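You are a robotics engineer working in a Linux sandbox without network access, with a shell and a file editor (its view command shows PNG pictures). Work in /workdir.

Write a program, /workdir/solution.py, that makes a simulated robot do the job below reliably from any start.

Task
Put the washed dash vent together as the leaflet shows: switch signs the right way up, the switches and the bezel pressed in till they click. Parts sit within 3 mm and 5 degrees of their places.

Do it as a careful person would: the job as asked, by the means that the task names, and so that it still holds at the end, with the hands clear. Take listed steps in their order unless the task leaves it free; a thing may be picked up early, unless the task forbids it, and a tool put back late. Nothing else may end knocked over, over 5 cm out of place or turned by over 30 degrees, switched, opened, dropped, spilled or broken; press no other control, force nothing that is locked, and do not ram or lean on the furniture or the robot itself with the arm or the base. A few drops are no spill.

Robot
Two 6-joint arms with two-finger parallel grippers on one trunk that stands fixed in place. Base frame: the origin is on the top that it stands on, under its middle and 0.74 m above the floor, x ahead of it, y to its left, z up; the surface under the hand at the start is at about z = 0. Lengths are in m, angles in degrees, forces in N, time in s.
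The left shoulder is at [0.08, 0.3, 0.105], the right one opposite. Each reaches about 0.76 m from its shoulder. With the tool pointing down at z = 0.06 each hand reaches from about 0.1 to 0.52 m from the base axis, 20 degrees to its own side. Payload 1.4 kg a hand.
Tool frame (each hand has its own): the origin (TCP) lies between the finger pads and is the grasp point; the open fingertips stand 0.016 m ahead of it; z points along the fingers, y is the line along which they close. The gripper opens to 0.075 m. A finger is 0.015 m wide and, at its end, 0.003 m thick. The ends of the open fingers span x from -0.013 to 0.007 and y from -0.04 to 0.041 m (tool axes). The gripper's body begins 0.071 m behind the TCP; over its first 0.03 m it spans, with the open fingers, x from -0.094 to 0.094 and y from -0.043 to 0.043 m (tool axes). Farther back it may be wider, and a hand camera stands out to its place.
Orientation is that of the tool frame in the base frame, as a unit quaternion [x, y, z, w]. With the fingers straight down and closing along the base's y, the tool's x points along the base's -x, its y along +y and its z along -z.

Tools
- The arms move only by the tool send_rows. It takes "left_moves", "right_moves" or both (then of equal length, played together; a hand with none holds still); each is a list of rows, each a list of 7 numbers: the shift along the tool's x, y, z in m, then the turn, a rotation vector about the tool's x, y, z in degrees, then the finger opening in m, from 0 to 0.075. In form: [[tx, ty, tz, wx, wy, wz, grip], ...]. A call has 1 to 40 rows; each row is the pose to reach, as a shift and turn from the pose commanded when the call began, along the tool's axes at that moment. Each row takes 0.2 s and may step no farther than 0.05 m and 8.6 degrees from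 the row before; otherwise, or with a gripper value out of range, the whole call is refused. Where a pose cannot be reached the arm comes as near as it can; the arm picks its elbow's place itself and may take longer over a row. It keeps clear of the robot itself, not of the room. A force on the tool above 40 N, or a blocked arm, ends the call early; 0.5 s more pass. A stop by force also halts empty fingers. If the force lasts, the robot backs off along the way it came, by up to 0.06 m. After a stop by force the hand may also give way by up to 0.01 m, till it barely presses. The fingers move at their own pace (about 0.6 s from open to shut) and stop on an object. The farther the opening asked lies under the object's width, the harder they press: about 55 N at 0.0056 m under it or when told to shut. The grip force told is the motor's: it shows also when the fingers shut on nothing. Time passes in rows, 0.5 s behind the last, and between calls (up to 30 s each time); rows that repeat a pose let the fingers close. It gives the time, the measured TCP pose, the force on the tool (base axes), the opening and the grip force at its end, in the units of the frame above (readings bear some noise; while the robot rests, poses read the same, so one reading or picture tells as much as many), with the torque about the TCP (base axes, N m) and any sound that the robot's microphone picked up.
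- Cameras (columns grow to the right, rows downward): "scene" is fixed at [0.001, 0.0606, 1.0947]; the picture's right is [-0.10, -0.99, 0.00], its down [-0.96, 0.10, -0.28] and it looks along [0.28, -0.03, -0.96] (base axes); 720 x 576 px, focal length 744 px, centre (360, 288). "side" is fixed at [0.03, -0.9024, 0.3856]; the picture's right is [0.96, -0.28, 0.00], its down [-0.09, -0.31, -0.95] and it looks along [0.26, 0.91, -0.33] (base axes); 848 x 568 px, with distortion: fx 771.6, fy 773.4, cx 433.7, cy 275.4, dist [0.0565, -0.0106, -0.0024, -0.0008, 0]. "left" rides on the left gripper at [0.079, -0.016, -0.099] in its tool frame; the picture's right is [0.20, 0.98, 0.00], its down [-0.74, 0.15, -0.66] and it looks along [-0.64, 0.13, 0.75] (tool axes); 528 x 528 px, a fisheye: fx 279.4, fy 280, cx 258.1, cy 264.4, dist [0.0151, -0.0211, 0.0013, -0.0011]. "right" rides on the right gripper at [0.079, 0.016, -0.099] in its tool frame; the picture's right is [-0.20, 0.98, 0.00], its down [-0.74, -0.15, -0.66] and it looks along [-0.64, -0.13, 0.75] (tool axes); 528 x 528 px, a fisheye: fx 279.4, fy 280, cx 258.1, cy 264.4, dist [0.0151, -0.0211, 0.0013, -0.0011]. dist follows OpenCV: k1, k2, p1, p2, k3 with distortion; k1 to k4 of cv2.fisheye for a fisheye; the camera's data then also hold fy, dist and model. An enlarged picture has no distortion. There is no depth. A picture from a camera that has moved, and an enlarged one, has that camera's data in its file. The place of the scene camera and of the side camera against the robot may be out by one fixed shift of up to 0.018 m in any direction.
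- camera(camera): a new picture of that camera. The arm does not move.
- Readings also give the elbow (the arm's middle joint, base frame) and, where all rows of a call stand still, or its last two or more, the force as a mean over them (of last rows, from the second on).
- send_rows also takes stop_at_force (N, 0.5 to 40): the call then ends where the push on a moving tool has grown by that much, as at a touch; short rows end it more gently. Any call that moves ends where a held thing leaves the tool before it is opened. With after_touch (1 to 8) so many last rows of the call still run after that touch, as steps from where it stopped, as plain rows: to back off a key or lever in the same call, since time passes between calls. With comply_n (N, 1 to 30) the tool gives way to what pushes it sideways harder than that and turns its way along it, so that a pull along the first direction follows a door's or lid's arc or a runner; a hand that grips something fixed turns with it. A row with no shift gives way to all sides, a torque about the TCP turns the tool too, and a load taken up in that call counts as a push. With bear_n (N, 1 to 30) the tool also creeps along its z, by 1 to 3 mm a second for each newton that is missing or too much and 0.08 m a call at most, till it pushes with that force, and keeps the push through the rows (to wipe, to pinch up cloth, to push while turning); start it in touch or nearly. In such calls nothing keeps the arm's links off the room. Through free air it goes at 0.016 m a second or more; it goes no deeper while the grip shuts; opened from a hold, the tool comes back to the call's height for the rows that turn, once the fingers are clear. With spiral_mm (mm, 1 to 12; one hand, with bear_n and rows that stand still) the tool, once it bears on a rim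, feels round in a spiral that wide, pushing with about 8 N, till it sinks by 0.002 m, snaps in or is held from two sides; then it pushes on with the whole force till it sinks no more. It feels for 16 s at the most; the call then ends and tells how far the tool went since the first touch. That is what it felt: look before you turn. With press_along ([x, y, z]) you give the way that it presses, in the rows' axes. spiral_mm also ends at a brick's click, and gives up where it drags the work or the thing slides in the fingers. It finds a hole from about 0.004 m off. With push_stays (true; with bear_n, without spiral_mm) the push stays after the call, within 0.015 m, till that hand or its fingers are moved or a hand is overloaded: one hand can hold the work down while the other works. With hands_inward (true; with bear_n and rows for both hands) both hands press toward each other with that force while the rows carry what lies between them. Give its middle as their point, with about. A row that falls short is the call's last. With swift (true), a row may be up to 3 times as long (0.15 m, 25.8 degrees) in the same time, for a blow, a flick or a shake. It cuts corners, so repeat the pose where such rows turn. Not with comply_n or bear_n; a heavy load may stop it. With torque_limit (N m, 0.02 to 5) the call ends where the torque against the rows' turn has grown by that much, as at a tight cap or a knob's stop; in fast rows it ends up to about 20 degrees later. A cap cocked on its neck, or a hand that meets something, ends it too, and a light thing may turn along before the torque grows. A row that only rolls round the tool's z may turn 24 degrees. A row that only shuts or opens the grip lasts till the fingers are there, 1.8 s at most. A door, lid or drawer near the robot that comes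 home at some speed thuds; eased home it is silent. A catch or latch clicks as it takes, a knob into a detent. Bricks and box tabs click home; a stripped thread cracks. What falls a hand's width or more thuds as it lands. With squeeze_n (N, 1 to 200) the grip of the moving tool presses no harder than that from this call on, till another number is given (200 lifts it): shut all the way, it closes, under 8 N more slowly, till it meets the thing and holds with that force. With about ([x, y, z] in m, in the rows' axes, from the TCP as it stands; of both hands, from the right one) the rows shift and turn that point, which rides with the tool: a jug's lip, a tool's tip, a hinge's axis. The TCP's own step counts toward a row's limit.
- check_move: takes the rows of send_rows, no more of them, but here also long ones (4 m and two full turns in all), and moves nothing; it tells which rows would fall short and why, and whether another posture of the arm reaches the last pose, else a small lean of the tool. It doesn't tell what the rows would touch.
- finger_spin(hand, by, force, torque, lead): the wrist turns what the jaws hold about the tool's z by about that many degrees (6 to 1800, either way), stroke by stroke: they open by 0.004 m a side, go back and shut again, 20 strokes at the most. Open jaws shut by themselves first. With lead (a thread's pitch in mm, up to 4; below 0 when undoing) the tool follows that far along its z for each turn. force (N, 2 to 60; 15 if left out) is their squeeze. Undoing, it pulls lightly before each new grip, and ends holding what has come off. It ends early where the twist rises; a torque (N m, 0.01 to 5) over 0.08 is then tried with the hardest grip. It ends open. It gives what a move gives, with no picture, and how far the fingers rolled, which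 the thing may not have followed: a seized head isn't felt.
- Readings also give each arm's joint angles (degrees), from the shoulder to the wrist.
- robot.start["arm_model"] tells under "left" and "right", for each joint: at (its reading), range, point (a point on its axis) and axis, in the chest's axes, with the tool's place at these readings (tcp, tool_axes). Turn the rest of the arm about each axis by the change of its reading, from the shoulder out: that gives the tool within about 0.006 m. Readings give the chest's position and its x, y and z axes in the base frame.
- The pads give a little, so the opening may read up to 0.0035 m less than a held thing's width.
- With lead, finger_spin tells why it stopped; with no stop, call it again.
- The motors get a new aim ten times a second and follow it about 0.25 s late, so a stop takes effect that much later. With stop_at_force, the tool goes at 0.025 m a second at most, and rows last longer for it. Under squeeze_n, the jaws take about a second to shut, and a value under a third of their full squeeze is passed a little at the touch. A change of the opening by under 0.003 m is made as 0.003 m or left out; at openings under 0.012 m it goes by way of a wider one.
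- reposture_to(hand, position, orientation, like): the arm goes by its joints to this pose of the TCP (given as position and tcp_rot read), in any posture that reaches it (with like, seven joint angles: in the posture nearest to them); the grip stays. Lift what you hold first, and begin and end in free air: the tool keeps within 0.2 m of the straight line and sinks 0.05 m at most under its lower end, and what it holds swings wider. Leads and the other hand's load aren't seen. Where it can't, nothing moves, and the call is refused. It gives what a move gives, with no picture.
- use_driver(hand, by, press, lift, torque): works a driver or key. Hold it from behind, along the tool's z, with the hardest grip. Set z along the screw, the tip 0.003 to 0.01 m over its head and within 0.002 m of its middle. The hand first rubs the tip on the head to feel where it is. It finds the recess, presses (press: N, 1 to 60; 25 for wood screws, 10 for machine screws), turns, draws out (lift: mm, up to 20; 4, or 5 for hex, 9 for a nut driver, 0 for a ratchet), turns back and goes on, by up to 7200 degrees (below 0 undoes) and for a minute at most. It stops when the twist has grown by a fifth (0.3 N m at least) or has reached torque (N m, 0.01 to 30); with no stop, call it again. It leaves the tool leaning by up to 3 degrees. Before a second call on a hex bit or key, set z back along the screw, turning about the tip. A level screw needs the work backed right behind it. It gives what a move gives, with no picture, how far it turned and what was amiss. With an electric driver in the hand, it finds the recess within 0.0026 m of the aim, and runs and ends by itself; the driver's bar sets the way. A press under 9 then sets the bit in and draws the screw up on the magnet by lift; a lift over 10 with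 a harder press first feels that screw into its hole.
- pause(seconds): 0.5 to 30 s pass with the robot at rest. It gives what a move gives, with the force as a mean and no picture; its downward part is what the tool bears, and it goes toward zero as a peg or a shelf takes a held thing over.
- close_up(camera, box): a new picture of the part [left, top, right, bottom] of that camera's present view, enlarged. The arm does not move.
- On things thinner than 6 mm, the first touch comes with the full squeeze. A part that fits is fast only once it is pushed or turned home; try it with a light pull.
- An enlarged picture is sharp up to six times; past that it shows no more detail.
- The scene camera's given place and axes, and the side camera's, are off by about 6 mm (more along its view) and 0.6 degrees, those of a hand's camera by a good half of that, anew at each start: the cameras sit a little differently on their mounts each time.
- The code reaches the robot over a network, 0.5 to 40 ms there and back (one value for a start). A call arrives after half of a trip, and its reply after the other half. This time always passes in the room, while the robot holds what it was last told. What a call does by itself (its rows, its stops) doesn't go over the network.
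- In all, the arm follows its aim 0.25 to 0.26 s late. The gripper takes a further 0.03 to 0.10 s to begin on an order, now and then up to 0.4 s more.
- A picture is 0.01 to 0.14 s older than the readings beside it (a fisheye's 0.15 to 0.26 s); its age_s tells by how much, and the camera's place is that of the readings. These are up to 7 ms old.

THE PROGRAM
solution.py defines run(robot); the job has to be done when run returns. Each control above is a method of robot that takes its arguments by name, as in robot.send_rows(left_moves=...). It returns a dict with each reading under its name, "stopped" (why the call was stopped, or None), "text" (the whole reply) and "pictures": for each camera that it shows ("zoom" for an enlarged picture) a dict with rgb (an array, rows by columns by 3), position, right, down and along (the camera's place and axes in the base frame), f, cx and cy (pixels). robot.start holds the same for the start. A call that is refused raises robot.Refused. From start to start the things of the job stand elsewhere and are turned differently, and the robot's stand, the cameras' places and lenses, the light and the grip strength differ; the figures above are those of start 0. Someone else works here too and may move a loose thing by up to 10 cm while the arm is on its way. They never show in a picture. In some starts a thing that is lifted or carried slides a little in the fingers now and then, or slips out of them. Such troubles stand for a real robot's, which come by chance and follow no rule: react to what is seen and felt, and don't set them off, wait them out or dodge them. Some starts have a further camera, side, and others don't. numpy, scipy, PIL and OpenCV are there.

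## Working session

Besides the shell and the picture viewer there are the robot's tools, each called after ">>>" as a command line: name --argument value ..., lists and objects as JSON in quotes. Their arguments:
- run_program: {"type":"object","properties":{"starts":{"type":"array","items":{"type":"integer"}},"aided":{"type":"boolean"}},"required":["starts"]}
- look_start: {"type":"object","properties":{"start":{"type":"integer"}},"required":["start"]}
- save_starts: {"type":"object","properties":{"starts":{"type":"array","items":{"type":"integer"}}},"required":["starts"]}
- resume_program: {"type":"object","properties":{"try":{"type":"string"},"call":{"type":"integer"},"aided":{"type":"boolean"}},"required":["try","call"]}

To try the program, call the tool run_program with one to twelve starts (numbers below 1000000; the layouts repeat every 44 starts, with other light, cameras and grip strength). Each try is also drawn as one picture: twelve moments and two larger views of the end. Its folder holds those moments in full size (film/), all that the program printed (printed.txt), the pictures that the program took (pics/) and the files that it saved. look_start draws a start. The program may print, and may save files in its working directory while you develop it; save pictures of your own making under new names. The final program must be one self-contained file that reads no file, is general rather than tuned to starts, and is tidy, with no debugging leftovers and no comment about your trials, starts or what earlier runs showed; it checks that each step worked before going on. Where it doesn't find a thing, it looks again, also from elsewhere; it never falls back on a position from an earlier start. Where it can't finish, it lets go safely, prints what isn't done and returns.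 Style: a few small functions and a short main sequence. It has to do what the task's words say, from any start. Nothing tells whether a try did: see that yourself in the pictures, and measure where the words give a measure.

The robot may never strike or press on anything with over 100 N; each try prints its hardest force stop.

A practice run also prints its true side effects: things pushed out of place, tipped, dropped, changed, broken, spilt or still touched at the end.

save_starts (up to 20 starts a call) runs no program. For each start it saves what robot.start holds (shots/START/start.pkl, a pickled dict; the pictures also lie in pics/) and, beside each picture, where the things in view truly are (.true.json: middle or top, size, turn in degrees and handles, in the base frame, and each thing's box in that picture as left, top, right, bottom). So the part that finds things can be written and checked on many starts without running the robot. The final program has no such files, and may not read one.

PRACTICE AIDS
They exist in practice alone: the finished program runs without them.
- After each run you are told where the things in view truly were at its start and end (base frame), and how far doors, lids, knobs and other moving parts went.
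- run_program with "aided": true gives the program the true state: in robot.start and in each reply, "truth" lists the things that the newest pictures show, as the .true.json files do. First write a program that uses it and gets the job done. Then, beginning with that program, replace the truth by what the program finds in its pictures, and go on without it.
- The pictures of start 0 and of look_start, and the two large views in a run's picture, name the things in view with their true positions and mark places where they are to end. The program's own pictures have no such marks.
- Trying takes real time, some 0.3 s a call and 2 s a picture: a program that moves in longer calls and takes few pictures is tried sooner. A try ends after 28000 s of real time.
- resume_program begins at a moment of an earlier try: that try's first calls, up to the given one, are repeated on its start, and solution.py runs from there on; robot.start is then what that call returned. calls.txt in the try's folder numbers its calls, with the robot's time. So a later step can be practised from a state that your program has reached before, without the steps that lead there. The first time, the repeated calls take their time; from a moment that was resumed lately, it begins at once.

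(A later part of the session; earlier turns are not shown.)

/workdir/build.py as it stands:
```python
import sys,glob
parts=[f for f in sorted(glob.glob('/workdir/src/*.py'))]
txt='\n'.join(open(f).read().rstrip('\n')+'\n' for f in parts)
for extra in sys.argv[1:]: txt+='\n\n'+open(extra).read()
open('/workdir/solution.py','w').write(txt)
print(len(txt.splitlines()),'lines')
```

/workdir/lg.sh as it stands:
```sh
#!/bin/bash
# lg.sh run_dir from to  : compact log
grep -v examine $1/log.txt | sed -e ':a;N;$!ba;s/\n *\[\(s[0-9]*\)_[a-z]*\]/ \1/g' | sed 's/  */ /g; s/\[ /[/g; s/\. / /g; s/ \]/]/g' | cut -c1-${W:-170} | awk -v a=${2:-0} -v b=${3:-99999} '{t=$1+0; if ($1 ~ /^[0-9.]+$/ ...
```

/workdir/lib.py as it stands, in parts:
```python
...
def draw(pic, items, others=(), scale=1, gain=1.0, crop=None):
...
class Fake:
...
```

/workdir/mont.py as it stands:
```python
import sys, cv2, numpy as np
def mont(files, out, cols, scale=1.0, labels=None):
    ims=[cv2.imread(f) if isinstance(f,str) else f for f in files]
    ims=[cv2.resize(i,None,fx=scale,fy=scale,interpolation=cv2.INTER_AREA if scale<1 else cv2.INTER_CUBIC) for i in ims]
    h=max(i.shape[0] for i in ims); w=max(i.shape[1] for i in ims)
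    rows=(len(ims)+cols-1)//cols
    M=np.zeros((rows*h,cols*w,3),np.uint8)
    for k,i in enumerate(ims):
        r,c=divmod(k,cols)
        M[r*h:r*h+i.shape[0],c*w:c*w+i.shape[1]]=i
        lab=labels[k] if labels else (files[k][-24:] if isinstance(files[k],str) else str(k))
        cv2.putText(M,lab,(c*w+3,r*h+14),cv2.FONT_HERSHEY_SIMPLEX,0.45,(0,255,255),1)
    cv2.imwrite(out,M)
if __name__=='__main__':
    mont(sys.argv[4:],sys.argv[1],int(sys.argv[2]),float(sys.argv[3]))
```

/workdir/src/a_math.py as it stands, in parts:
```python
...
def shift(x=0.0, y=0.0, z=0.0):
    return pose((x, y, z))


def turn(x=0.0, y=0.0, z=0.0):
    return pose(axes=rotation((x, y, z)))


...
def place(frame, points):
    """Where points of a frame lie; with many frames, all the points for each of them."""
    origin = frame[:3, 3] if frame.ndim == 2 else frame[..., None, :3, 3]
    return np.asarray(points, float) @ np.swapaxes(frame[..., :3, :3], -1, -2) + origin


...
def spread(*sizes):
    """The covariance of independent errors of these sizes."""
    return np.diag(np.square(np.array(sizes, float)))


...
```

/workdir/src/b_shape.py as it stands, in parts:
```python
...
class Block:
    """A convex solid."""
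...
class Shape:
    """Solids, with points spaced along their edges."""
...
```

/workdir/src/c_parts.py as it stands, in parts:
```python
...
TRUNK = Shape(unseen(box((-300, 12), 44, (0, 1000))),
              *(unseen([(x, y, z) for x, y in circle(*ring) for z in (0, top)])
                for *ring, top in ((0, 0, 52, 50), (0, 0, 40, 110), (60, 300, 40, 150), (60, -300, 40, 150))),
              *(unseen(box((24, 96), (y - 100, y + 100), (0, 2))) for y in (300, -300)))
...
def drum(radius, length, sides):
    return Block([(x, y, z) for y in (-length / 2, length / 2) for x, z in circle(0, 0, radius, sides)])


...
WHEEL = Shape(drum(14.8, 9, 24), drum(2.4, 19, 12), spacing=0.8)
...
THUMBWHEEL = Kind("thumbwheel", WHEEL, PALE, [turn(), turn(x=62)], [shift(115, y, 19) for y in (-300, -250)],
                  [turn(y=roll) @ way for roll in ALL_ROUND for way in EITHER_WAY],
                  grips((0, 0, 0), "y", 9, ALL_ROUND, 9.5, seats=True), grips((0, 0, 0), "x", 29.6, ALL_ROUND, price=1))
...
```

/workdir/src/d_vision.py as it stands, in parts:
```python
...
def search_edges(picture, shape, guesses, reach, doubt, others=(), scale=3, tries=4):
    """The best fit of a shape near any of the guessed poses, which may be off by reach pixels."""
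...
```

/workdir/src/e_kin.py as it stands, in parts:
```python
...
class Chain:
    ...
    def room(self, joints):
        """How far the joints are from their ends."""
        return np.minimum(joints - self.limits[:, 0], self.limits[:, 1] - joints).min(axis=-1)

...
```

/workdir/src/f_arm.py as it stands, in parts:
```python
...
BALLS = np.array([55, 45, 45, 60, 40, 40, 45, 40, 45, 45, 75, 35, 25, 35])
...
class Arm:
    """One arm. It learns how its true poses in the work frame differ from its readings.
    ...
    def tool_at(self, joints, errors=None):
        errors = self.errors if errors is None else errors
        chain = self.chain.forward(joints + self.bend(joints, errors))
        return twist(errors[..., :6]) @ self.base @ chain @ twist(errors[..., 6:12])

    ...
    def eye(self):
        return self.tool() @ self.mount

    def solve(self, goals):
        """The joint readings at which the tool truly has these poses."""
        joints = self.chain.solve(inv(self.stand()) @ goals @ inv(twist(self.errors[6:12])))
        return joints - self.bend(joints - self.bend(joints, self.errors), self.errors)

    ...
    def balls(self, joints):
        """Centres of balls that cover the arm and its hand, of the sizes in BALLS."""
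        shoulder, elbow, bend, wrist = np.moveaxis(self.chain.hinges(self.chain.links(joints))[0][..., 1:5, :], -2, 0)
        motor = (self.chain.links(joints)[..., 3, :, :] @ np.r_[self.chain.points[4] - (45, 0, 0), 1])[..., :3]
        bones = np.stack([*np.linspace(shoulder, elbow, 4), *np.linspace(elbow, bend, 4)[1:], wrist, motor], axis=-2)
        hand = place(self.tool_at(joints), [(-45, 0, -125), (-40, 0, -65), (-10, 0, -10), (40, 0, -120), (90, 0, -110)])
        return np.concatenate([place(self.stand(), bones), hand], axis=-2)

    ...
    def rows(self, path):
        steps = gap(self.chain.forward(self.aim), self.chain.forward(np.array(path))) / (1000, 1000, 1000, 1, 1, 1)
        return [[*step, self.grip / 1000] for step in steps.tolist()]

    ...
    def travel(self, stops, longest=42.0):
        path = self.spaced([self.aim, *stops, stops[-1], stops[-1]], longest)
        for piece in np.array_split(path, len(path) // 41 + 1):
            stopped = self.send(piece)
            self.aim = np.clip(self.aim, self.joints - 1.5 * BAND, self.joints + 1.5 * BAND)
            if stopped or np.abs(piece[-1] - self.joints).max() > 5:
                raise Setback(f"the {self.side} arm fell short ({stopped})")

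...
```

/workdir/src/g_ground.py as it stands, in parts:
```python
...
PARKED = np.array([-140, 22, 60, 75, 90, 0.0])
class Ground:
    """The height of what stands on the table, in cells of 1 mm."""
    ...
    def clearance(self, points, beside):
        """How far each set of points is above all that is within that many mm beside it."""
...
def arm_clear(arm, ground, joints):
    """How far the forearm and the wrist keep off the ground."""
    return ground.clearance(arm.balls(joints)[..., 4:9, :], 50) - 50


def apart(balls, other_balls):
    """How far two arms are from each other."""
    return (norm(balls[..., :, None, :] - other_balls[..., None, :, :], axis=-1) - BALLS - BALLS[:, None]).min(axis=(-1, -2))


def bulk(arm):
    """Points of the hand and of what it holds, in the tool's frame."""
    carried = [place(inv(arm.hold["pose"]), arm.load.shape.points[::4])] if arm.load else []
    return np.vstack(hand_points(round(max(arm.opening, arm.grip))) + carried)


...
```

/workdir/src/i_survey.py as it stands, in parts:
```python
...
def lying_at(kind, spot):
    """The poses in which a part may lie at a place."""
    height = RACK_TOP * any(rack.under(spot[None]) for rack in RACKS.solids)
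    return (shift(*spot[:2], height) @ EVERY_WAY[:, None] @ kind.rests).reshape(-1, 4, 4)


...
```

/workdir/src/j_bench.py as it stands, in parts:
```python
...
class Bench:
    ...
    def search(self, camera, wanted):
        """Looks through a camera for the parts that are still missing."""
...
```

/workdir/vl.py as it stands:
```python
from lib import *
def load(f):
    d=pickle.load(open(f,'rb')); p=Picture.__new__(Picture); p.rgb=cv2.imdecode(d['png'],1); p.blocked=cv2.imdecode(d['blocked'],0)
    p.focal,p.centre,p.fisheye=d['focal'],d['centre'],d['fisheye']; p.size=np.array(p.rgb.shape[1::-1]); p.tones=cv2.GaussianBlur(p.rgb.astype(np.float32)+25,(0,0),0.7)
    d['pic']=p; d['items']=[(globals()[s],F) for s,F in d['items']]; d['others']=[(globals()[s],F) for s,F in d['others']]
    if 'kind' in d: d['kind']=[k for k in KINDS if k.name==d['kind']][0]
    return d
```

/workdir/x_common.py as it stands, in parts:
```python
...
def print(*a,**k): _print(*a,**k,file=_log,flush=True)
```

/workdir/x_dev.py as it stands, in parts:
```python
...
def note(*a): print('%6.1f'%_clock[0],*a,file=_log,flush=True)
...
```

```bash
cd /workdir && cat > t38.py <<'EOF'
from vl import *
def cham(r,r2,h,n=24): return Block(np.vstack([drum(r,2*h,n).corners,drum(r2,9,n).corners]))
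sh=Shape(cham(14.9,14.1,3.7),drum(2.4,18.4,12),spacing=.8)
d=load('runs/022_start1/s167_sight.pkl'); print([t for t in d['truth'] if 'wheel' in t['name']],d['W'],d['guess'][:3,3],d['off'])
mid=(inv(d['back'])@d['items'][0][1])[:3,3]; print(mid)
for s in (WHEEL,sh):
  out=[]
  for g in lying_at(THUMBWHEEL,mid)[1::2]:
    ft=search_edges(d['pic'],s,[d['back']@g],30,spread(5,5,5,8,8,8),d['others'],tries=2); out.append((round(ft.score,2),(inv(d['back'])@ft.frame)[:3,1].round(2).tolist(),ft.frame))
  out.sort(key=lambda t:-t[0]); print([o[:2] for o in out[:6]])
cv2.imwrite('v/a.png',draw(d['pic'],[(sh,out[0][2])],gain=1.6))
EOF
python3 t38.py;  ./lg.sh runs/022_start1 540 690 | grep -v -e reach -e locate -e survey| cut -c1-150
```

```text
[{'name': 'vent thumbwheel', 'centre': [0.27, 0.162, 0.062], 'size': [0.019, 0.03, 0.03], 'yaw': 90.0, 'tilt': 34, 'foot_top_z': [0.041, 0.082]}, {'name': 'vent thumbwheel', 'centre': [0.364, 0.068, 0.01], 'size': [0.019, 0.03, 0.03], 'yaw': -178.0, 'tilt': 90, 'foot_top_z': [0.0, 0.019]}] [270.  30.   0.] [93.14 37.62  9.95] 4
[94.73 38.3   9.52]
[(np.float64(0.5), [-0.33, -0.23, 0.92]), (np.float64(0.5), [-0.33, -0.29, 0.9]), (np.float64(0.5), [-0.26, -0.41, 0.87]), (np.float64(0.49), [-0.33, -0.22, 0.92]), (np.float64(0.47), [-0.31, -0.06, 0.95]), (np.float64(0.47), [-0.39, -0.14, 0.91])]
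[(np.float64(0.53), [-0.47, 0.03, 0.88]), (np.float64(0.51), [-0.49, 0.14, 0.86]), (np.float64(0.51), [-0.47, -0.05, 0.88]), (np.float64(0.51), [-0.03, -0.45, 0.89]), (np.float64(0.5), [-0.46, 0.12, 0.88]), (np.float64(0.5), [-0.47, -0.06, 0.88])]
 540.3 hold 0.80 0.71 78 [-0 0.2 -0.5 -0.1 -0.4 0.3] op 7.9 TRUE [0 131 76.] err [-1.2 0.5 1.7] tilt 59/59 yaw 90 s146
 540.3 aim 0.95 291 learnt [0.4 0.4 0.6 -0.1 0 0] off [5 -0.2 -2.3 -0.1 -0.1 -0.2] s147
 559.6 hold 0.80 0.72 75 [0.1 0.2 -0.7 0.2 -0.4 0.6] op 7.9 TRUE [0 132 69.] err [-3.7 1.8 -0.4] tilt 68/68 yaw 90 s148
 559.6 aim 0.95 303 learnt [3.1 1.9 0.7 -0.3 0.4 0.2] off [11.3 -0.8 -5.4 -0.7 8.9 -0.9] s149
 561.6 hold 0.83 0.61 75 [-1.4 0.1 -1.1 0.1 0.1 0.2] op 7.9 TRUE [0 132 67.] err [-2.6 -0.3 0.2] tilt 58/59 yaw 91 s150
 561.6 aim 0.92 257 learnt [1.4 0.1 -0.5 0.1 0.1 0.3] off [-1.3 -0.7 2.8 -0.4 -0.8 1.2] s151
 565.3 depth house 0.83 66 74 51 47 58 59 61 31 -> [3.4 -0.7 -1.6 1 -0.1 -0.3] 153 TRUE [0 132 62.] err [-0.3 -0.3 0.3] tilt 56/59 yaw 89 s152
 570.0 SETBACK the right arm fell short (None) go
 581.1 pick thumbwheel right [154.5 -446.8 14.6] width 9.0 tool z [1.5 0.8 -9.9]
 602.6 sight any 0.65 0.53
 602.6 sight thumbwheel 0.64 0.52 219 [-0 0.4 -0.2 -2.3 0.5 1.5] TRUE [154 -447 15.] err [0.4 0.6 -0.6] tilt 0/0 yaw 134 s153
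 606.4 sight thumbwheel 0.68 0.51 211 [-0.9 0.4 0.2 -0.1 0.3 0.1] TRUE [154 -447 15.] err [-0.5 1 -0.4] tilt 0/0 yaw 134 s154
 608.9 closed 8.2 of 9.0
 611.5 hold wider 0.61 0.56
 611.5 hold 0.61 0.48 80 [-0 0.1 0.3 0.6 0 -0.1] op 8.2 TRUE [152 -446 60.] err [-0.2 0.4 -0.9] tilt 0/0 yaw 134 s155
 611.5 seat thumbwheel right [0 131 83.] tool z [6.5 -0.1 -7.6]
 617.1 hold wider 0.70 0.66
 617.1 hold 0.73 0.56 73 [-0.1 0 -1.2 -0.2 0.5 -0.2] op 7.9 TRUE [-1 130 114.] err [-1.7 0 0.5] tilt 49/49 yaw -91 s156
 617.1 aim 0.94 313 learnt [0.1 -0 0.1 -0 -0 0] off [22.5 -0.9 22.2 -0.6 0.5 -0.7] s157
 623.6 hold 0.78 0.68 72 [-0 0.1 -1.4 -0.2 0.6 -0.1] op 7.9 TRUE [2 131 91.] err [-1.3 0.1 0.8] tilt 50/50 yaw -90 s158
 623.6 aim 0.93 285 learnt [0.2 0.1 0.4 -0 0 0] off [7.3 0 4.8 0 -0.9 -0.4] s159
 625.6 hold 0.79 0.66 78 [-0 0.1 0.2 0.1 0.4 -0.2] op 7.9 TRUE [10 132 89.] err [0.2 0.3 0] tilt 53/53 yaw -91 s160
 625.6 aim 0.93 238 learnt [-0.7 0.5 0.1 -0.1 -0 -0.1] off [10.4 0.8 -3.9 0.5 -3 -1.2] s161
 628.2 hold wider 0.77 0.74
 628.2 hold 0.76 0.51 72 [0 0.1 -1.5 -0.2 0.4 -0] op 7.9 TRUE [12 132 88.] err [-1.5 -0.2 0.3] tilt 54/53 yaw -91 s162
 628.2 aim 0.93 217 learnt [0.8 0.1 0.1 -0 0.1 0.1] off [24.6 0.6 6.1 0.2 -4.1 -2.3] s163
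 631.8 depth house 0.85 53 56 62 52 50 46 42 45 -> [-0.1 0.1 0.3 -1.3 0 0.8] 162 TRUE [0 132 62.] err [-0.2 -0.9 4.1] tilt 34/49 yaw 90 s164
 636.5 depth house 0.93 21 41 22 16 22 12 13 12 -> [-3.1 0 -3.1 -1.1 -0.2 -0] 49 TRUE [0 132 62.] err [0.4 -1 -0.4] tilt 34/50 yaw 90 s165
 636.5 done 10 real 647
 636.5 state 473
 636.5 plan thumbwheel cost inf first inf
 636.5 SETBACK no grip gets the thumbwheel to its place next_step
 650.0 plan thumbwheel cost 7.7 first 1.9
 650.0 pick thumbwheel left [93.6 37.9 10.9] width 29.6 tool z [-0.1 -0.4 -10]
 663.6 sight any 0.67 0.63
 663.6 sight thumbwheel 0.64 0.59 144 [-0.4 -0.3 -1 0.7 9.5 4] TRUE [94 38 10.] err [-0.9 -0.4 -0.1] tilt 90/72 yaw -178 s166
 665.6 sight thumbwheel 0.52 0.47 211 [1.6 0.7 -0.4 0.4 0.6 0.9] TRUE [94 38 10.] err [0.7 0.3 -0.5] tilt 90/72 yaw -178 s167
 668.3 closed 28.6 of 29.6
 670.8 hold wider 0.59 0.57
 670.8 hold 0.41 0.35 162 [0.1 -0.3 1 -0.2 2.5 -0] op 28.6 TRUE [96 36 60.] err [0.2 0.4 -2.2] tilt 90/74 yaw 103 s168
 670.8 plan thumbwheel cost 5.6 first 0.0
 670.8 hand over thumbwheel from left
 674.8 hold wider 0.68 0.61
 674.8 hold 0.68 0.61 163 [-2.6 0.2 1.4 0.2 21.5 0] op 28.6 TRUE [21 -33 188.] err [0.7 -1.4 -2.5] tilt 88/135 yaw 83 s169
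 682.9 sight thumbwheel 0.76 0.66 190 [-1.4 1.7 3.5 -3.3 1.8 -0] TRUE [21 -33 188.] err [-0.8 0.3 1] tilt 88/135 yaw 83 s170
 686.5 sight thumbwheel 0.77 0.74 178 [-0.2 -0.1 -0.2 -0.2 -2.2 0.2] TRUE [21 -33 188.] err [-0.9 0.2 0.8] tilt 88/133 yaw 83 s171
```

```bash
cd /workdir && grep -h -B1 -A1 "fell short" runs/022_start1/log.txt | cut -c1-500; grep -h "CALL" runs/022_start*/log.txt runs/019_start*/log.txt | cut -c1-420 | grep -v "force on the tool" | head -12; awk '$2>564 && $2<572' runs/022_start1/calls.txt; ls runs/022_start1/pics | awk -F_ '$1>425 && $1<436'
```

```text
         [s152_depth]
 570.0 SETBACK the right arm fell short (None) go
 581.1    examine bezel [176.1  24.7  16.9] support 0.89 0.87 tint 0.80 count 0.54
 558.9    CALL 422 ['bear_n', 'spiral_mm', 'press_along'] None | right hand out of reach, approached as far as the arm can: row 3 (row 3: the arm would meet the robot's body; short by 0.0 m and 0.0 degrees) / right joints allow a turn about the tool's z of: [0.0, -20.0] / the right tool went since the first touch: [-0.0031, -0.0002, -0.0008]
 729.4    CALL 519 ['bear_n', 'spiral_mm', 'press_along'] None | right joints allow a turn about the tool's z of: [70.0, -170.0] / the right tool went since the first touch: [0.0, 0.0001, 0.0]
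 931.0    CALL 664 ['bear_n', 'spiral_mm', 'press_along'] stopped in row 3 (right hand): it sank and bears again, or is held from two sides; the commanded pose is now the measured one | right joints allow a turn about the tool's z of: [50.0, -190.0] / the right tool went since the first touch: [0.0019, 0.0005, -0.014] / stopped in row 3 (right hand): it sank and bears again, or is held from two sides; the commanded p
 966.5    CALL 697 {} None | right joints allow a turn about the tool's z of: [200.0, -30.0] / heard: snap
 993.6    CALL 721 {} None | right joints allow a turn about the tool's z of: [220.0, -20.0] / heard: snap
1015.0    CALL 740 {} None | right joints allow a turn about the tool's z of: [220.0, -20.0] / heard: snap
1075.7    CALL 770 ['bear_n', 'spiral_mm', 'press_along'] None | left joints allow a turn about the tool's z of: [180.0, -60.0] / the left tool went since the first touch: [-0.0001, 0.0, -0.0012]
  82.8    CALL 54 ['bear_n', 'press_along', 'spiral_mm'] stopped in row 3 (right hand): it sank and bears again, or is held from two sides; the commanded pose is now the measured one | right joints allow a turn about the tool's z of: [70.0, -170.0] / the right tool went since the first touch: [-0.0007, 0.0002, -0.0084] / stopped in row 3 (right hand): it sank and bears again, or is held from two sides; the commanded 
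  85.4    CALL 47 ['bear_n', 'press_along', 'spiral_mm'] None | right joints allow a turn about the tool's z of: [70.0, -170.0] / the right tool went since the first touch: [-0.0003, 0.0, -0.0001]
  89.1    CALL 49 ['bear_n', 'press_along'] None | right joints allow a turn about the tool's z of: [70.0, -170.0]
 142.0    CALL 81 ['bear_n', 'press_along', 'spiral_mm'] None | right joints allow a turn about the tool's z of: [60.0, -190.0] / the right tool went since the first touch: [0.0003, -0.0002, 0.0003] / stops so far: 1, the hardest at 40 N
 145.7    CALL 83 ['bear_n', 'press_along'] None | right joints allow a turn about the tool's z of: [60.0, -190.0] / stops so far: 1, the hardest at 40 N
428 564.2 s send_rows
429 565.3 s send_rows
430 565.3 s close_up
431 570.0 s send_rows
432 570.8 s send_rows
433 571.5 s send_rows
427_zoom.json
427_zoom.png
429_zoom.json
429_zoom.png
433_zoom.json
433_zoom.png
```

```bash
cd /workdir && cat > x_r5.py <<'EOF'
def run(robot):
    arm=Arm(robot,'right'); note(arm.chain.limits.tolist())
    arm.travel([np.array([-30,5,60,60,90,0.])])
    rng=np.random.default_rng(1); out=[]
    for i in range(700):
        q=arm.aim.copy(); q[3:]=rng.uniform(arm.chain.limits[3:,0]+3,arm.chain.limits[3:,1]-3)
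        path=np.linspace(arm.aim,q,7)[1:]
        r=robot.check_move(right_moves=arm.rows(path)); out.append((q,r['text']))
        if i<3: note(q,r['text'])
    pickle.dump(out,open('chk.pkl','wb'))
EOF
python3 build.py x_dev.py x_r5.py
```

```text
1694 lines
```

>>> run_program --starts '[1]' --aided true

```text
start 1: the program ran to its end; ended at 4 s after 701 calls; force stops 0; side effects: none; picture: runs/026_start1/film.png
truly, at the start (base frame, m): short vane middle [0.24, -0.245, 0.016], turned -90.0 degrees; short vane middle [0.272, -0.245, 0.016], turned -90.0 degrees; short vane middle [0.304, -0.245, 0.016], turned -90.0 degrees; short vane middle [0.336, -0.245, 0.016], turned -90.0 degrees; long vane middle [0.25, 0.305, 0.017], turned -90.0 degrees; long vane middle [0.282, 0.305, 0.017], turned -90.0 degrees; long vane middle [0.346, 0.305, 0.017], turned -90.0 degrees; long vane middle [0.41, 0.305, 0.017], turned -90.0 degrees; slider vane middle [0.484, 0.371, 0.004], turned -5.0 degrees; slider vane middle [0.494, 0.3, 0.004], turned 34.0 degrees; vent thumbwheel middle [0.553, -0.334, 0.015], turned -55.0 degrees; vent thumbwheel middle [0.424, -0.417, 0.015], turned 134.0 degrees; hazard switch middle [0.53, -0.247, 0.014], turned 131.0 degrees; demister switch middle [0.422, -0.345, 0.014], turned -143.0 degrees; lock switch middle [0.52, -0.138, 0.014], turned -95.0 degrees; vent bezel middle [0.446, 0.055, 0.009], turned -83.0 degrees
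truly, at the end (base frame, m): short vane middle [0.24, -0.245, 0.016], turned -90.0 degrees; short vane middle [0.272, -0.245, 0.016], turned -90.0 degrees; short vane middle [0.304, -0.245, 0.016], turned -90.0 degrees; short vane middle [0.336, -0.245, 0.016], turned -90.0 degrees; long vane middle [0.25, 0.305, 0.017], turned -90.0 degrees; long vane middle [0.282, 0.305, 0.017], turned -90.0 degrees; long vane middle [0.346, 0.305, 0.017], turned -90.0 degrees; long vane middle [0.41, 0.305, 0.017], turned -90.0 degrees; slider vane middle [0.484, 0.371, 0.004], turned -5.0 degrees; slider vane middle [0.494, 0.3, 0.004], turned 34.0 degrees; vent thumbwheel middle [0.553, -0.334, 0.015], turned -55.0 degrees; vent thumbwheel middle [0.424, -0.417, 0.015], turned 134.0 degrees; hazard switch middle [0.53, -0.247, 0.014], turned 131.0 degrees; demister switch middle [0.422, -0.345, 0.014], turned -143.0 degrees; lock switch middle [0.52, -0.138, 0.014], turned -95.0 degrees; vent bezel middle [0.446, 0.055, 0.009], turned -83.0 degrees
```

```bash
cd /workdir && cut -c1-400 runs/026_start1/log.txt | head -20; python3 - <<'EOF'
import pickle,numpy as np,collections,re
o=pickle.load(open('runs/026_start1/chk.pkl','rb'))
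print(collections.Counter(re.sub(r'[-\d.]+','#',t)[:150] for q,t in o).most_common(8))
B=np.array([q[3:] for q,t in o if 'body' in t]); print(len(B)); print(B[np.argsort(B[:,1])].round().astype(int).tolist()[:80])
EOF
```

```text
   0.0 [[-148.0, 173.0], [-88.0, 118.0], [2.0, 175.0], [-88.0, 88.0], [2.0, 178.0], [-118.0, 118.0]]
   0.0 [-30.    5.   60.    2.  166.6 -81.8] every row is in reach
   0.0 [-30.    5.   60.   76.3  58.  -17.6] every row is in reach
   0.0 [-30.    5.   60.   55.7  74.6  11.4] every row is in reach
[('every row is in reach', 684), ('right hand would fall short: row # (row #: the arm is stretched; short by # m and # degrees; another posture of the arm reaches the last pose)', 16)]
0Traceback (most recent call last):
  File "<stdin>", line 4, in <module>
IndexError: too many indices for array: array is 1-dimensional, but 2 were indexed
```

```bash
cd /workdir && cat > x_r5.py <<'EOF'
def run(robot):
    arm=Arm(robot,'right'); left=Arm(robot,'left'); left.travel([PARKED])
    arm.travel([np.array([30,-10,70,60,90,0.])])
    rng=np.random.default_rng(1); out=[]
    while len(out)<900:
        T=shift(*rng.uniform((20,-160,15),(260,260,160)))@turn(*rng.uniform(-35,35,2))@turn(z=rng.uniform(0,360))@turn(y=180)
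        q=arm.chain.solve(T); T2=shift(x=120,z=60)@T; q2=arm.chain.solve(T2)
        if min(arm.chain.room(q),arm.chain.room(q2))<3 or abs(q-q2).max()>70: continue
        path=np.vstack([np.linspace(arm.aim,q2,5)[1:],np.linspace(q2,q,9)[1:]])
        r=robot.check_move(right_moves=arm.rows(path)); out.append((path,r['text']))
    pickle.dump(out,open('chk.pkl','wb'))
EOF
python3 build.py x_dev.py x_r5.py
```

```text
1695 lines
```

>>> run_program --starts '[1]' --aided true

```text
start 1: the program ran to its end; ended at 12 s after 902 calls; force stops 0; side effects: none; picture: runs/027_start1/film.png
truly, at the start (base frame, m): short vane middle [0.24, -0.245, 0.016], turned -90.0 degrees; short vane middle [0.272, -0.245, 0.016], turned -90.0 degrees; short vane middle [0.304, -0.245, 0.016], turned -90.0 degrees; short vane middle [0.336, -0.245, 0.016], turned -90.0 degrees; long vane middle [0.25, 0.305, 0.017], turned -90.0 degrees; long vane middle [0.282, 0.305, 0.017], turned -90.0 degrees; long vane middle [0.346, 0.305, 0.017], turned -90.0 degrees; long vane middle [0.41, 0.305, 0.017], turned -90.0 degrees; slider vane middle [0.484, 0.371, 0.004], turned -5.0 degrees; slider vane middle [0.494, 0.3, 0.004], turned 34.0 degrees; vent thumbwheel middle [0.553, -0.334, 0.015], turned -55.0 degrees; vent thumbwheel middle [0.424, -0.417, 0.015], turned 134.0 degrees; hazard switch middle [0.53, -0.247, 0.014], turned 131.0 degrees; demister switch middle [0.422, -0.345, 0.014], turned -143.0 degrees; lock switch middle [0.52, -0.138, 0.014], turned -95.0 degrees; vent bezel middle [0.446, 0.055, 0.009], turned -83.0 degrees
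truly, at the end (base frame, m): short vane middle [0.24, -0.245, 0.016], turned -90.0 degrees; short vane middle [0.272, -0.245, 0.016], turned -90.0 degrees; short vane middle [0.304, -0.245, 0.016], turned -90.0 degrees; short vane middle [0.336, -0.245, 0.016], turned -90.0 degrees; long vane middle [0.25, 0.305, 0.017], turned -90.0 degrees; long vane middle [0.282, 0.305, 0.017], turned -90.0 degrees; long vane middle [0.346, 0.305, 0.017], turned -90.0 degrees; long vane middle [0.41, 0.305, 0.017], turned -90.0 degrees; slider vane middle [0.484, 0.371, 0.004], turned -5.0 degrees; slider vane middle [0.494, 0.3, 0.004], turned 34.0 degrees; vent thumbwheel middle [0.553, -0.334, 0.015], turned -55.0 degrees; vent thumbwheel middle [0.424, -0.417, 0.015], turned 134.0 degrees; hazard switch middle [0.53, -0.247, 0.014], turned 131.0 degrees; demister switch middle [0.422, -0.345, 0.014], turned -143.0 degrees; lock switch middle [0.52, -0.138, 0.014], turned -95.0 degrees; vent bezel middle [0.446, 0.055, 0.009], turned -83.0 degrees
```

```bash
cd /workdir && cat > t39.py <<'EOF'
from lib import *
import re,collections
o=pickle.load(open('runs/027_start1/chk.pkl','rb')); arm=Arm(Fake(1),'right')
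print([t[:300] for p,t in o if 'body' in t][:2])
Q=[];Y=[]
for p,t in o:
    m=re.search(r'row (\d+): ([^;]*)',t); first=int(m[1])-1 if m else 99
    for i,q in enumerate(p):
        if i<first: Q.append(q); Y.append(0)
        elif i==first and 'body' in m[2]: Q.append(q); Y.append(1)
Q=np.array(Q);Y=np.array(Y)>0; print(len(Q),Y.sum()); pickle.dump((Q,Y),open('body.pkl','wb'))
B=arm.balls(Q); d=norm(B[...,:2],axis=-1)-BALLS
g=Ground([(TRUNK,np.eye(4))]); arm.grip=arm.opening=20
ac=arm_clear(arm,g,Q); hc=g.clearance(place(arm.tool_at(Q),bulk(arm)),7)
print('refused though I think clear',(Y&(ac>0)&(hc>0)).sum(),'accepted though I think not',(~Y&((ac<0)|(hc<0))).sum())
for i in np.flatnonzero(Y&(ac>0)&(hc>0))[:25]: k=d[i].argmin(); print(Q[i].round(),k,B[i,k].round(),d[i,k].round(),'tool',arm.tool_at(Q[i])[:3,3].round())
for k in range(14):
    s=d.argmin(1)==k
    if (s&Y).sum()>2: print(k,'refused',np.percentile(d[s&Y,k],[10,50,90,100]).round(),'ok',np.percentile(d[s&~Y,k],[0,2,10]).round())
EOF
python3 t39.py
```

```text
["right hand would fall short: row 10, 11, 12 (row 10: the arm would meet the robot's body; short by 0.007 m and 0.0 degrees; no clear posture reaches the last pose from here; it does with the tool turned by [-11.0, 25.0, 13.0] degrees about the base axes)", "right hand would fall short: row 11, 12 (row 11: the arm would meet the robot's body; short by 0.008 m and 0.0 degrees; no clear posture reaches the last pose from here; it does with the tool turned by [-14.0, 3.0, -5.0] degrees about the base axes)"]
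10321 214
refused though I think clear 29 accepted though I think not 888
[  98.  -12.  135.   81.  118. -110.] 8 [ 29. -87. 196.] 46.0 tool [ 153. -149.   88.]
[ 68.  16. 117.  63.  63.  10.] 10 [115. -35.  78.] 45.0 tool [ 63. -71.  35.]
[ 86.  27.  95.  59.  87. 103.] 10 [81. 73. 81.] 34.0 tool [40. 83. 17.]
[109.  -8. 141.  56. 107. -43.] 8 [-18. -77. 163.] 34.0 tool [  89. -146.   26.]
[ 71.  28. 103.  30.  49.  96.] 13 [ 57. 114. 189.] 92.0 tool [ 65. 146.  51.]
[ 86.  46.  64.  50. 117.  42.] 4 [ 82.  -7. 279.] 43.0 tool [147. 201.  21.]
[ 58. -43. 154.  50.  91.  70.] 13 [  -0. -161.  123.] 126.0 tool [ 106. -154.   29.]
[ 61. -31. 148.  52.  70.  36.] 10 [ 103. -146.  106.] 104.0 tool [  54. -144.   48.]
[ 51. -29. 147.  56.  63.  23.] 10 [ 117. -156.  109.] 120.0 tool [  63. -153.   55.]
[ 81. -32. 153.  23. 111.  12.] 10 [128. -95. 108.] 84.0 tool [144. -94.  33.]
[ 83. -21. 146.  28.  85.  14.] 10 [ 80. -66. 101.] 29.0 tool [ 64. -71.  27.]
[ 89.  26.  91.  29.  81. -13.] 5 [ 67.  -2. 307.] 27.0 tool [ 56. 176.  59.]
[110. -15. 138.  62. 103. -52.] 8 [-17. -87. 196.] 43.0 tool [  79. -147.   48.]
[84. 40. 68. 58. 93. 17.] 13 [ 62.  49. 126.] 44.0 tool [106. 153.  40.]
[ 80.  36.  80.  31.  83. -11.] 4 [103. -46. 299.] 72.0 tool [134. 204.  28.]
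[ 20. -21. 155.  54.  57.  70.] 13 [  97. -141.  177.] 137.0 tool [ 114. -149.   36.]
[ 24. -12. 144.  70.  55.  83.] 13 [ 142. -108.  207.] 144.0 tool [ 107. -136.   72.]
[83. 48. 49. 75. 96. 41.] 4 [ 94.  -2. 291.] 54.0 tool [102. 161.  59.]
[ 75.  32.  93.  33.  65. 101.] 4 [122. -70. 299.] 101.0 tool [ 79. 188.  43.]
[ 81.  39.  69.  39.  76. -24.] 4 [104. -34. 304.] 69.0 tool [124. 225.  58.]
[ 88.  38.  69.  58.  72. -96.] 4 [ 68. -33. 307.] 35.0 tool [ 66. 197.  53.]
[ 20. -45. 152.  62.  58.  94.] 13 [ 108. -130.  225.] 134.0 tool [ 132. -141.   85.]
[ 77. -20. 146.  27.  73.   8.] 10 [ 85. -64. 103.] 31.0 tool [ 59. -66.  31.]
[83. 43. 61. 61. 96. 73.] 4 [ 95. -16. 296.] 57.0 tool [ 98. 199.  48.]
[102. -35. 153.  43.  99. -55.] 10 [  46. -136.   91.] 69.0 tool [  89. -131.   28.]
4 refused [ 22.  54.  70. 101.] ok [-20.   2.  35.]
5 refused [-15.   1.  26.  30.] ok [-38. -13.  27.]
6 refused [-30. -16.   1.  10.] ok [-42. -15.  13.]
7 refused [-32. -19.  -8.  -6.] ok [-39. -38. -24.]
8 refused [-31.   1.  33.  60.] ok [-40. -30.  -3.]
10 refused [-26.   7. 103. 154.] ok [-27.   7.  37.]
12 refused [-18. -10.  -7.  -5.] ok [-16. -16. -14.]
13 refused [-29.  -4. 126. 144.] ok [-30.  -5.  37.]
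```

```bash
cd /workdir && cat > t40.py <<'EOF'
from lib import *
Q,Y=pickle.load(open('body.pkl','rb')); arm=Arm(Fake(1),'right'); left=Arm(Fake(1),'left')
B=arm.balls(Q); ap=apart(B,left.balls(PARKED))
own=(norm(B[:,9:,None]-B[:,None,:4],axis=-1)-BALLS[9:,None]-BALLS[:4]).min((1,2))
g=Ground([(TRUNK,np.eye(4))]); arm.grip=arm.opening=20
ac=arm_clear(arm,g,Q); hc=g.clearance(place(arm.tool_at(Q),bulk(arm)),7); ok=(ac>0)&(hc>0)
for i in np.flatnonzero(Y&ok): print(Q[i].round().astype(int),'apart %.0f own %.0f'%(ap[i],own[i]),'hand-trunk',[b for b in (7,10,14,20,30,40,60) if g.clearance(place(arm.tool_at(Q[i]),bulk(arm)),b)>0][-1])
print('ok: apart',np.percentile(ap[ok&~Y],[0,.2,1,5]),'own',np.percentile(own[ok&~Y],[0,.2,1,5]))
T=shift(270,161,83)@turn(y=180-40)@shift(z=-20.5)
for f in (0,180):
    q=arm.chain.solve(T@turn(z=f)); b=arm.balls(q); print(q,apart(b,left.balls(PARKED)),(norm(b[9:,None]-b[None,:7],axis=-1)-BALLS[9:,None]-BALLS[:7]).min(), (norm(b[:,:2],axis=1)-BALLS).round())
EOF
python3 t40.py
```

```text
[  98  -12  135   81  118 -110] apart 310 own 2 hand-trunk 30
[ 68  16 117  63  63  10] apart 226 own 45 hand-trunk 14
[ 86  27  95  59  87 103] apart 114 own 204 hand-trunk 7
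[109  -8 141  56 107 -43] apart 299 own 30 hand-trunk 10
[ 71  28 103  30  49  96] apart 91 own 223 hand-trunk 40
[ 86  46  64  50 117  42] apart 14 own 215 hand-trunk 20
[ 58 -43 154  50  91  70] apart 370 own -8 hand-trunk 30
[ 61 -31 148  52  70  36] apart 333 own 10 hand-trunk 20
[ 51 -29 147  56  63  23] apart 344 own 1 hand-trunk 7
[ 81 -32 153  23 111  12] apart 286 own -8 hand-trunk 14
[ 83 -21 146  28  85  14] apart 251 own 1 hand-trunk 14
[ 89  26  91  29  81 -13] apart 14 own 219 hand-trunk 20
[110 -15 138  62 103 -52] apart 314 own 20 hand-trunk 30
[84 40 68 58 93 17] apart 26 own 148 hand-trunk 14
[ 80  36  80  31  83 -11] apart 11 own 222 hand-trunk 10
[ 20 -21 155  54  57  70] apart 373 own -8 hand-trunk 30
[ 24 -12 144  70  55  83] apart 354 own -7 hand-trunk 20
[83 48 49 75 96 41] apart 25 own 131 hand-trunk 30
[ 75  32  93  33  65 101] apart 57 own 235 hand-trunk 40
[ 81  39  69  39  76 -24] apart -6 own 213 hand-trunk 10
[ 88  38  69  58  72 -96] apart 7 own 203 hand-trunk 20
[ 20 -45 152  62  58  94] apart 373 own -20 hand-trunk 20
[ 77 -20 146  27  73   8] apart 249 own -3 hand-trunk 14
[83 43 61 61 96 73] apart 19 own 200 hand-trunk 20
[102 -35 153  43  99 -55] apart 319 own 15 hand-trunk 20
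[81 42 69 48 94 97] apart 11 own 220 hand-trunk 10
[ 96 -51 135  63  88  -5] apart 351 own -21 hand-trunk 60
[ 30 -11 150  52  48  39] apart 365 own 15 hand-trunk 40
[ 67 -55 151  60  83  89] apart 367 own -23 hand-trunk 20
ok: apart [-16.63   8.52  31.31  86.94] own [-33.24 -13.83   2.63  37.61]
[ 74.98  46.89  47.44  73.4  128.38  70.7 ] 80.2364976299215 25.3883394416667 [233. 188. 140.  89.  97. 131. 186. 204. 237. 221. 218. 268. 194. 162.]
[ 83.05  44.65  63.97  65.57 129.65 -99.05] 64.18674121377646 25.549768560835687 [232. 185. 130.  68.  56.  87. 147. 159. 194. 169. 168. 254. 240. 267.]
```

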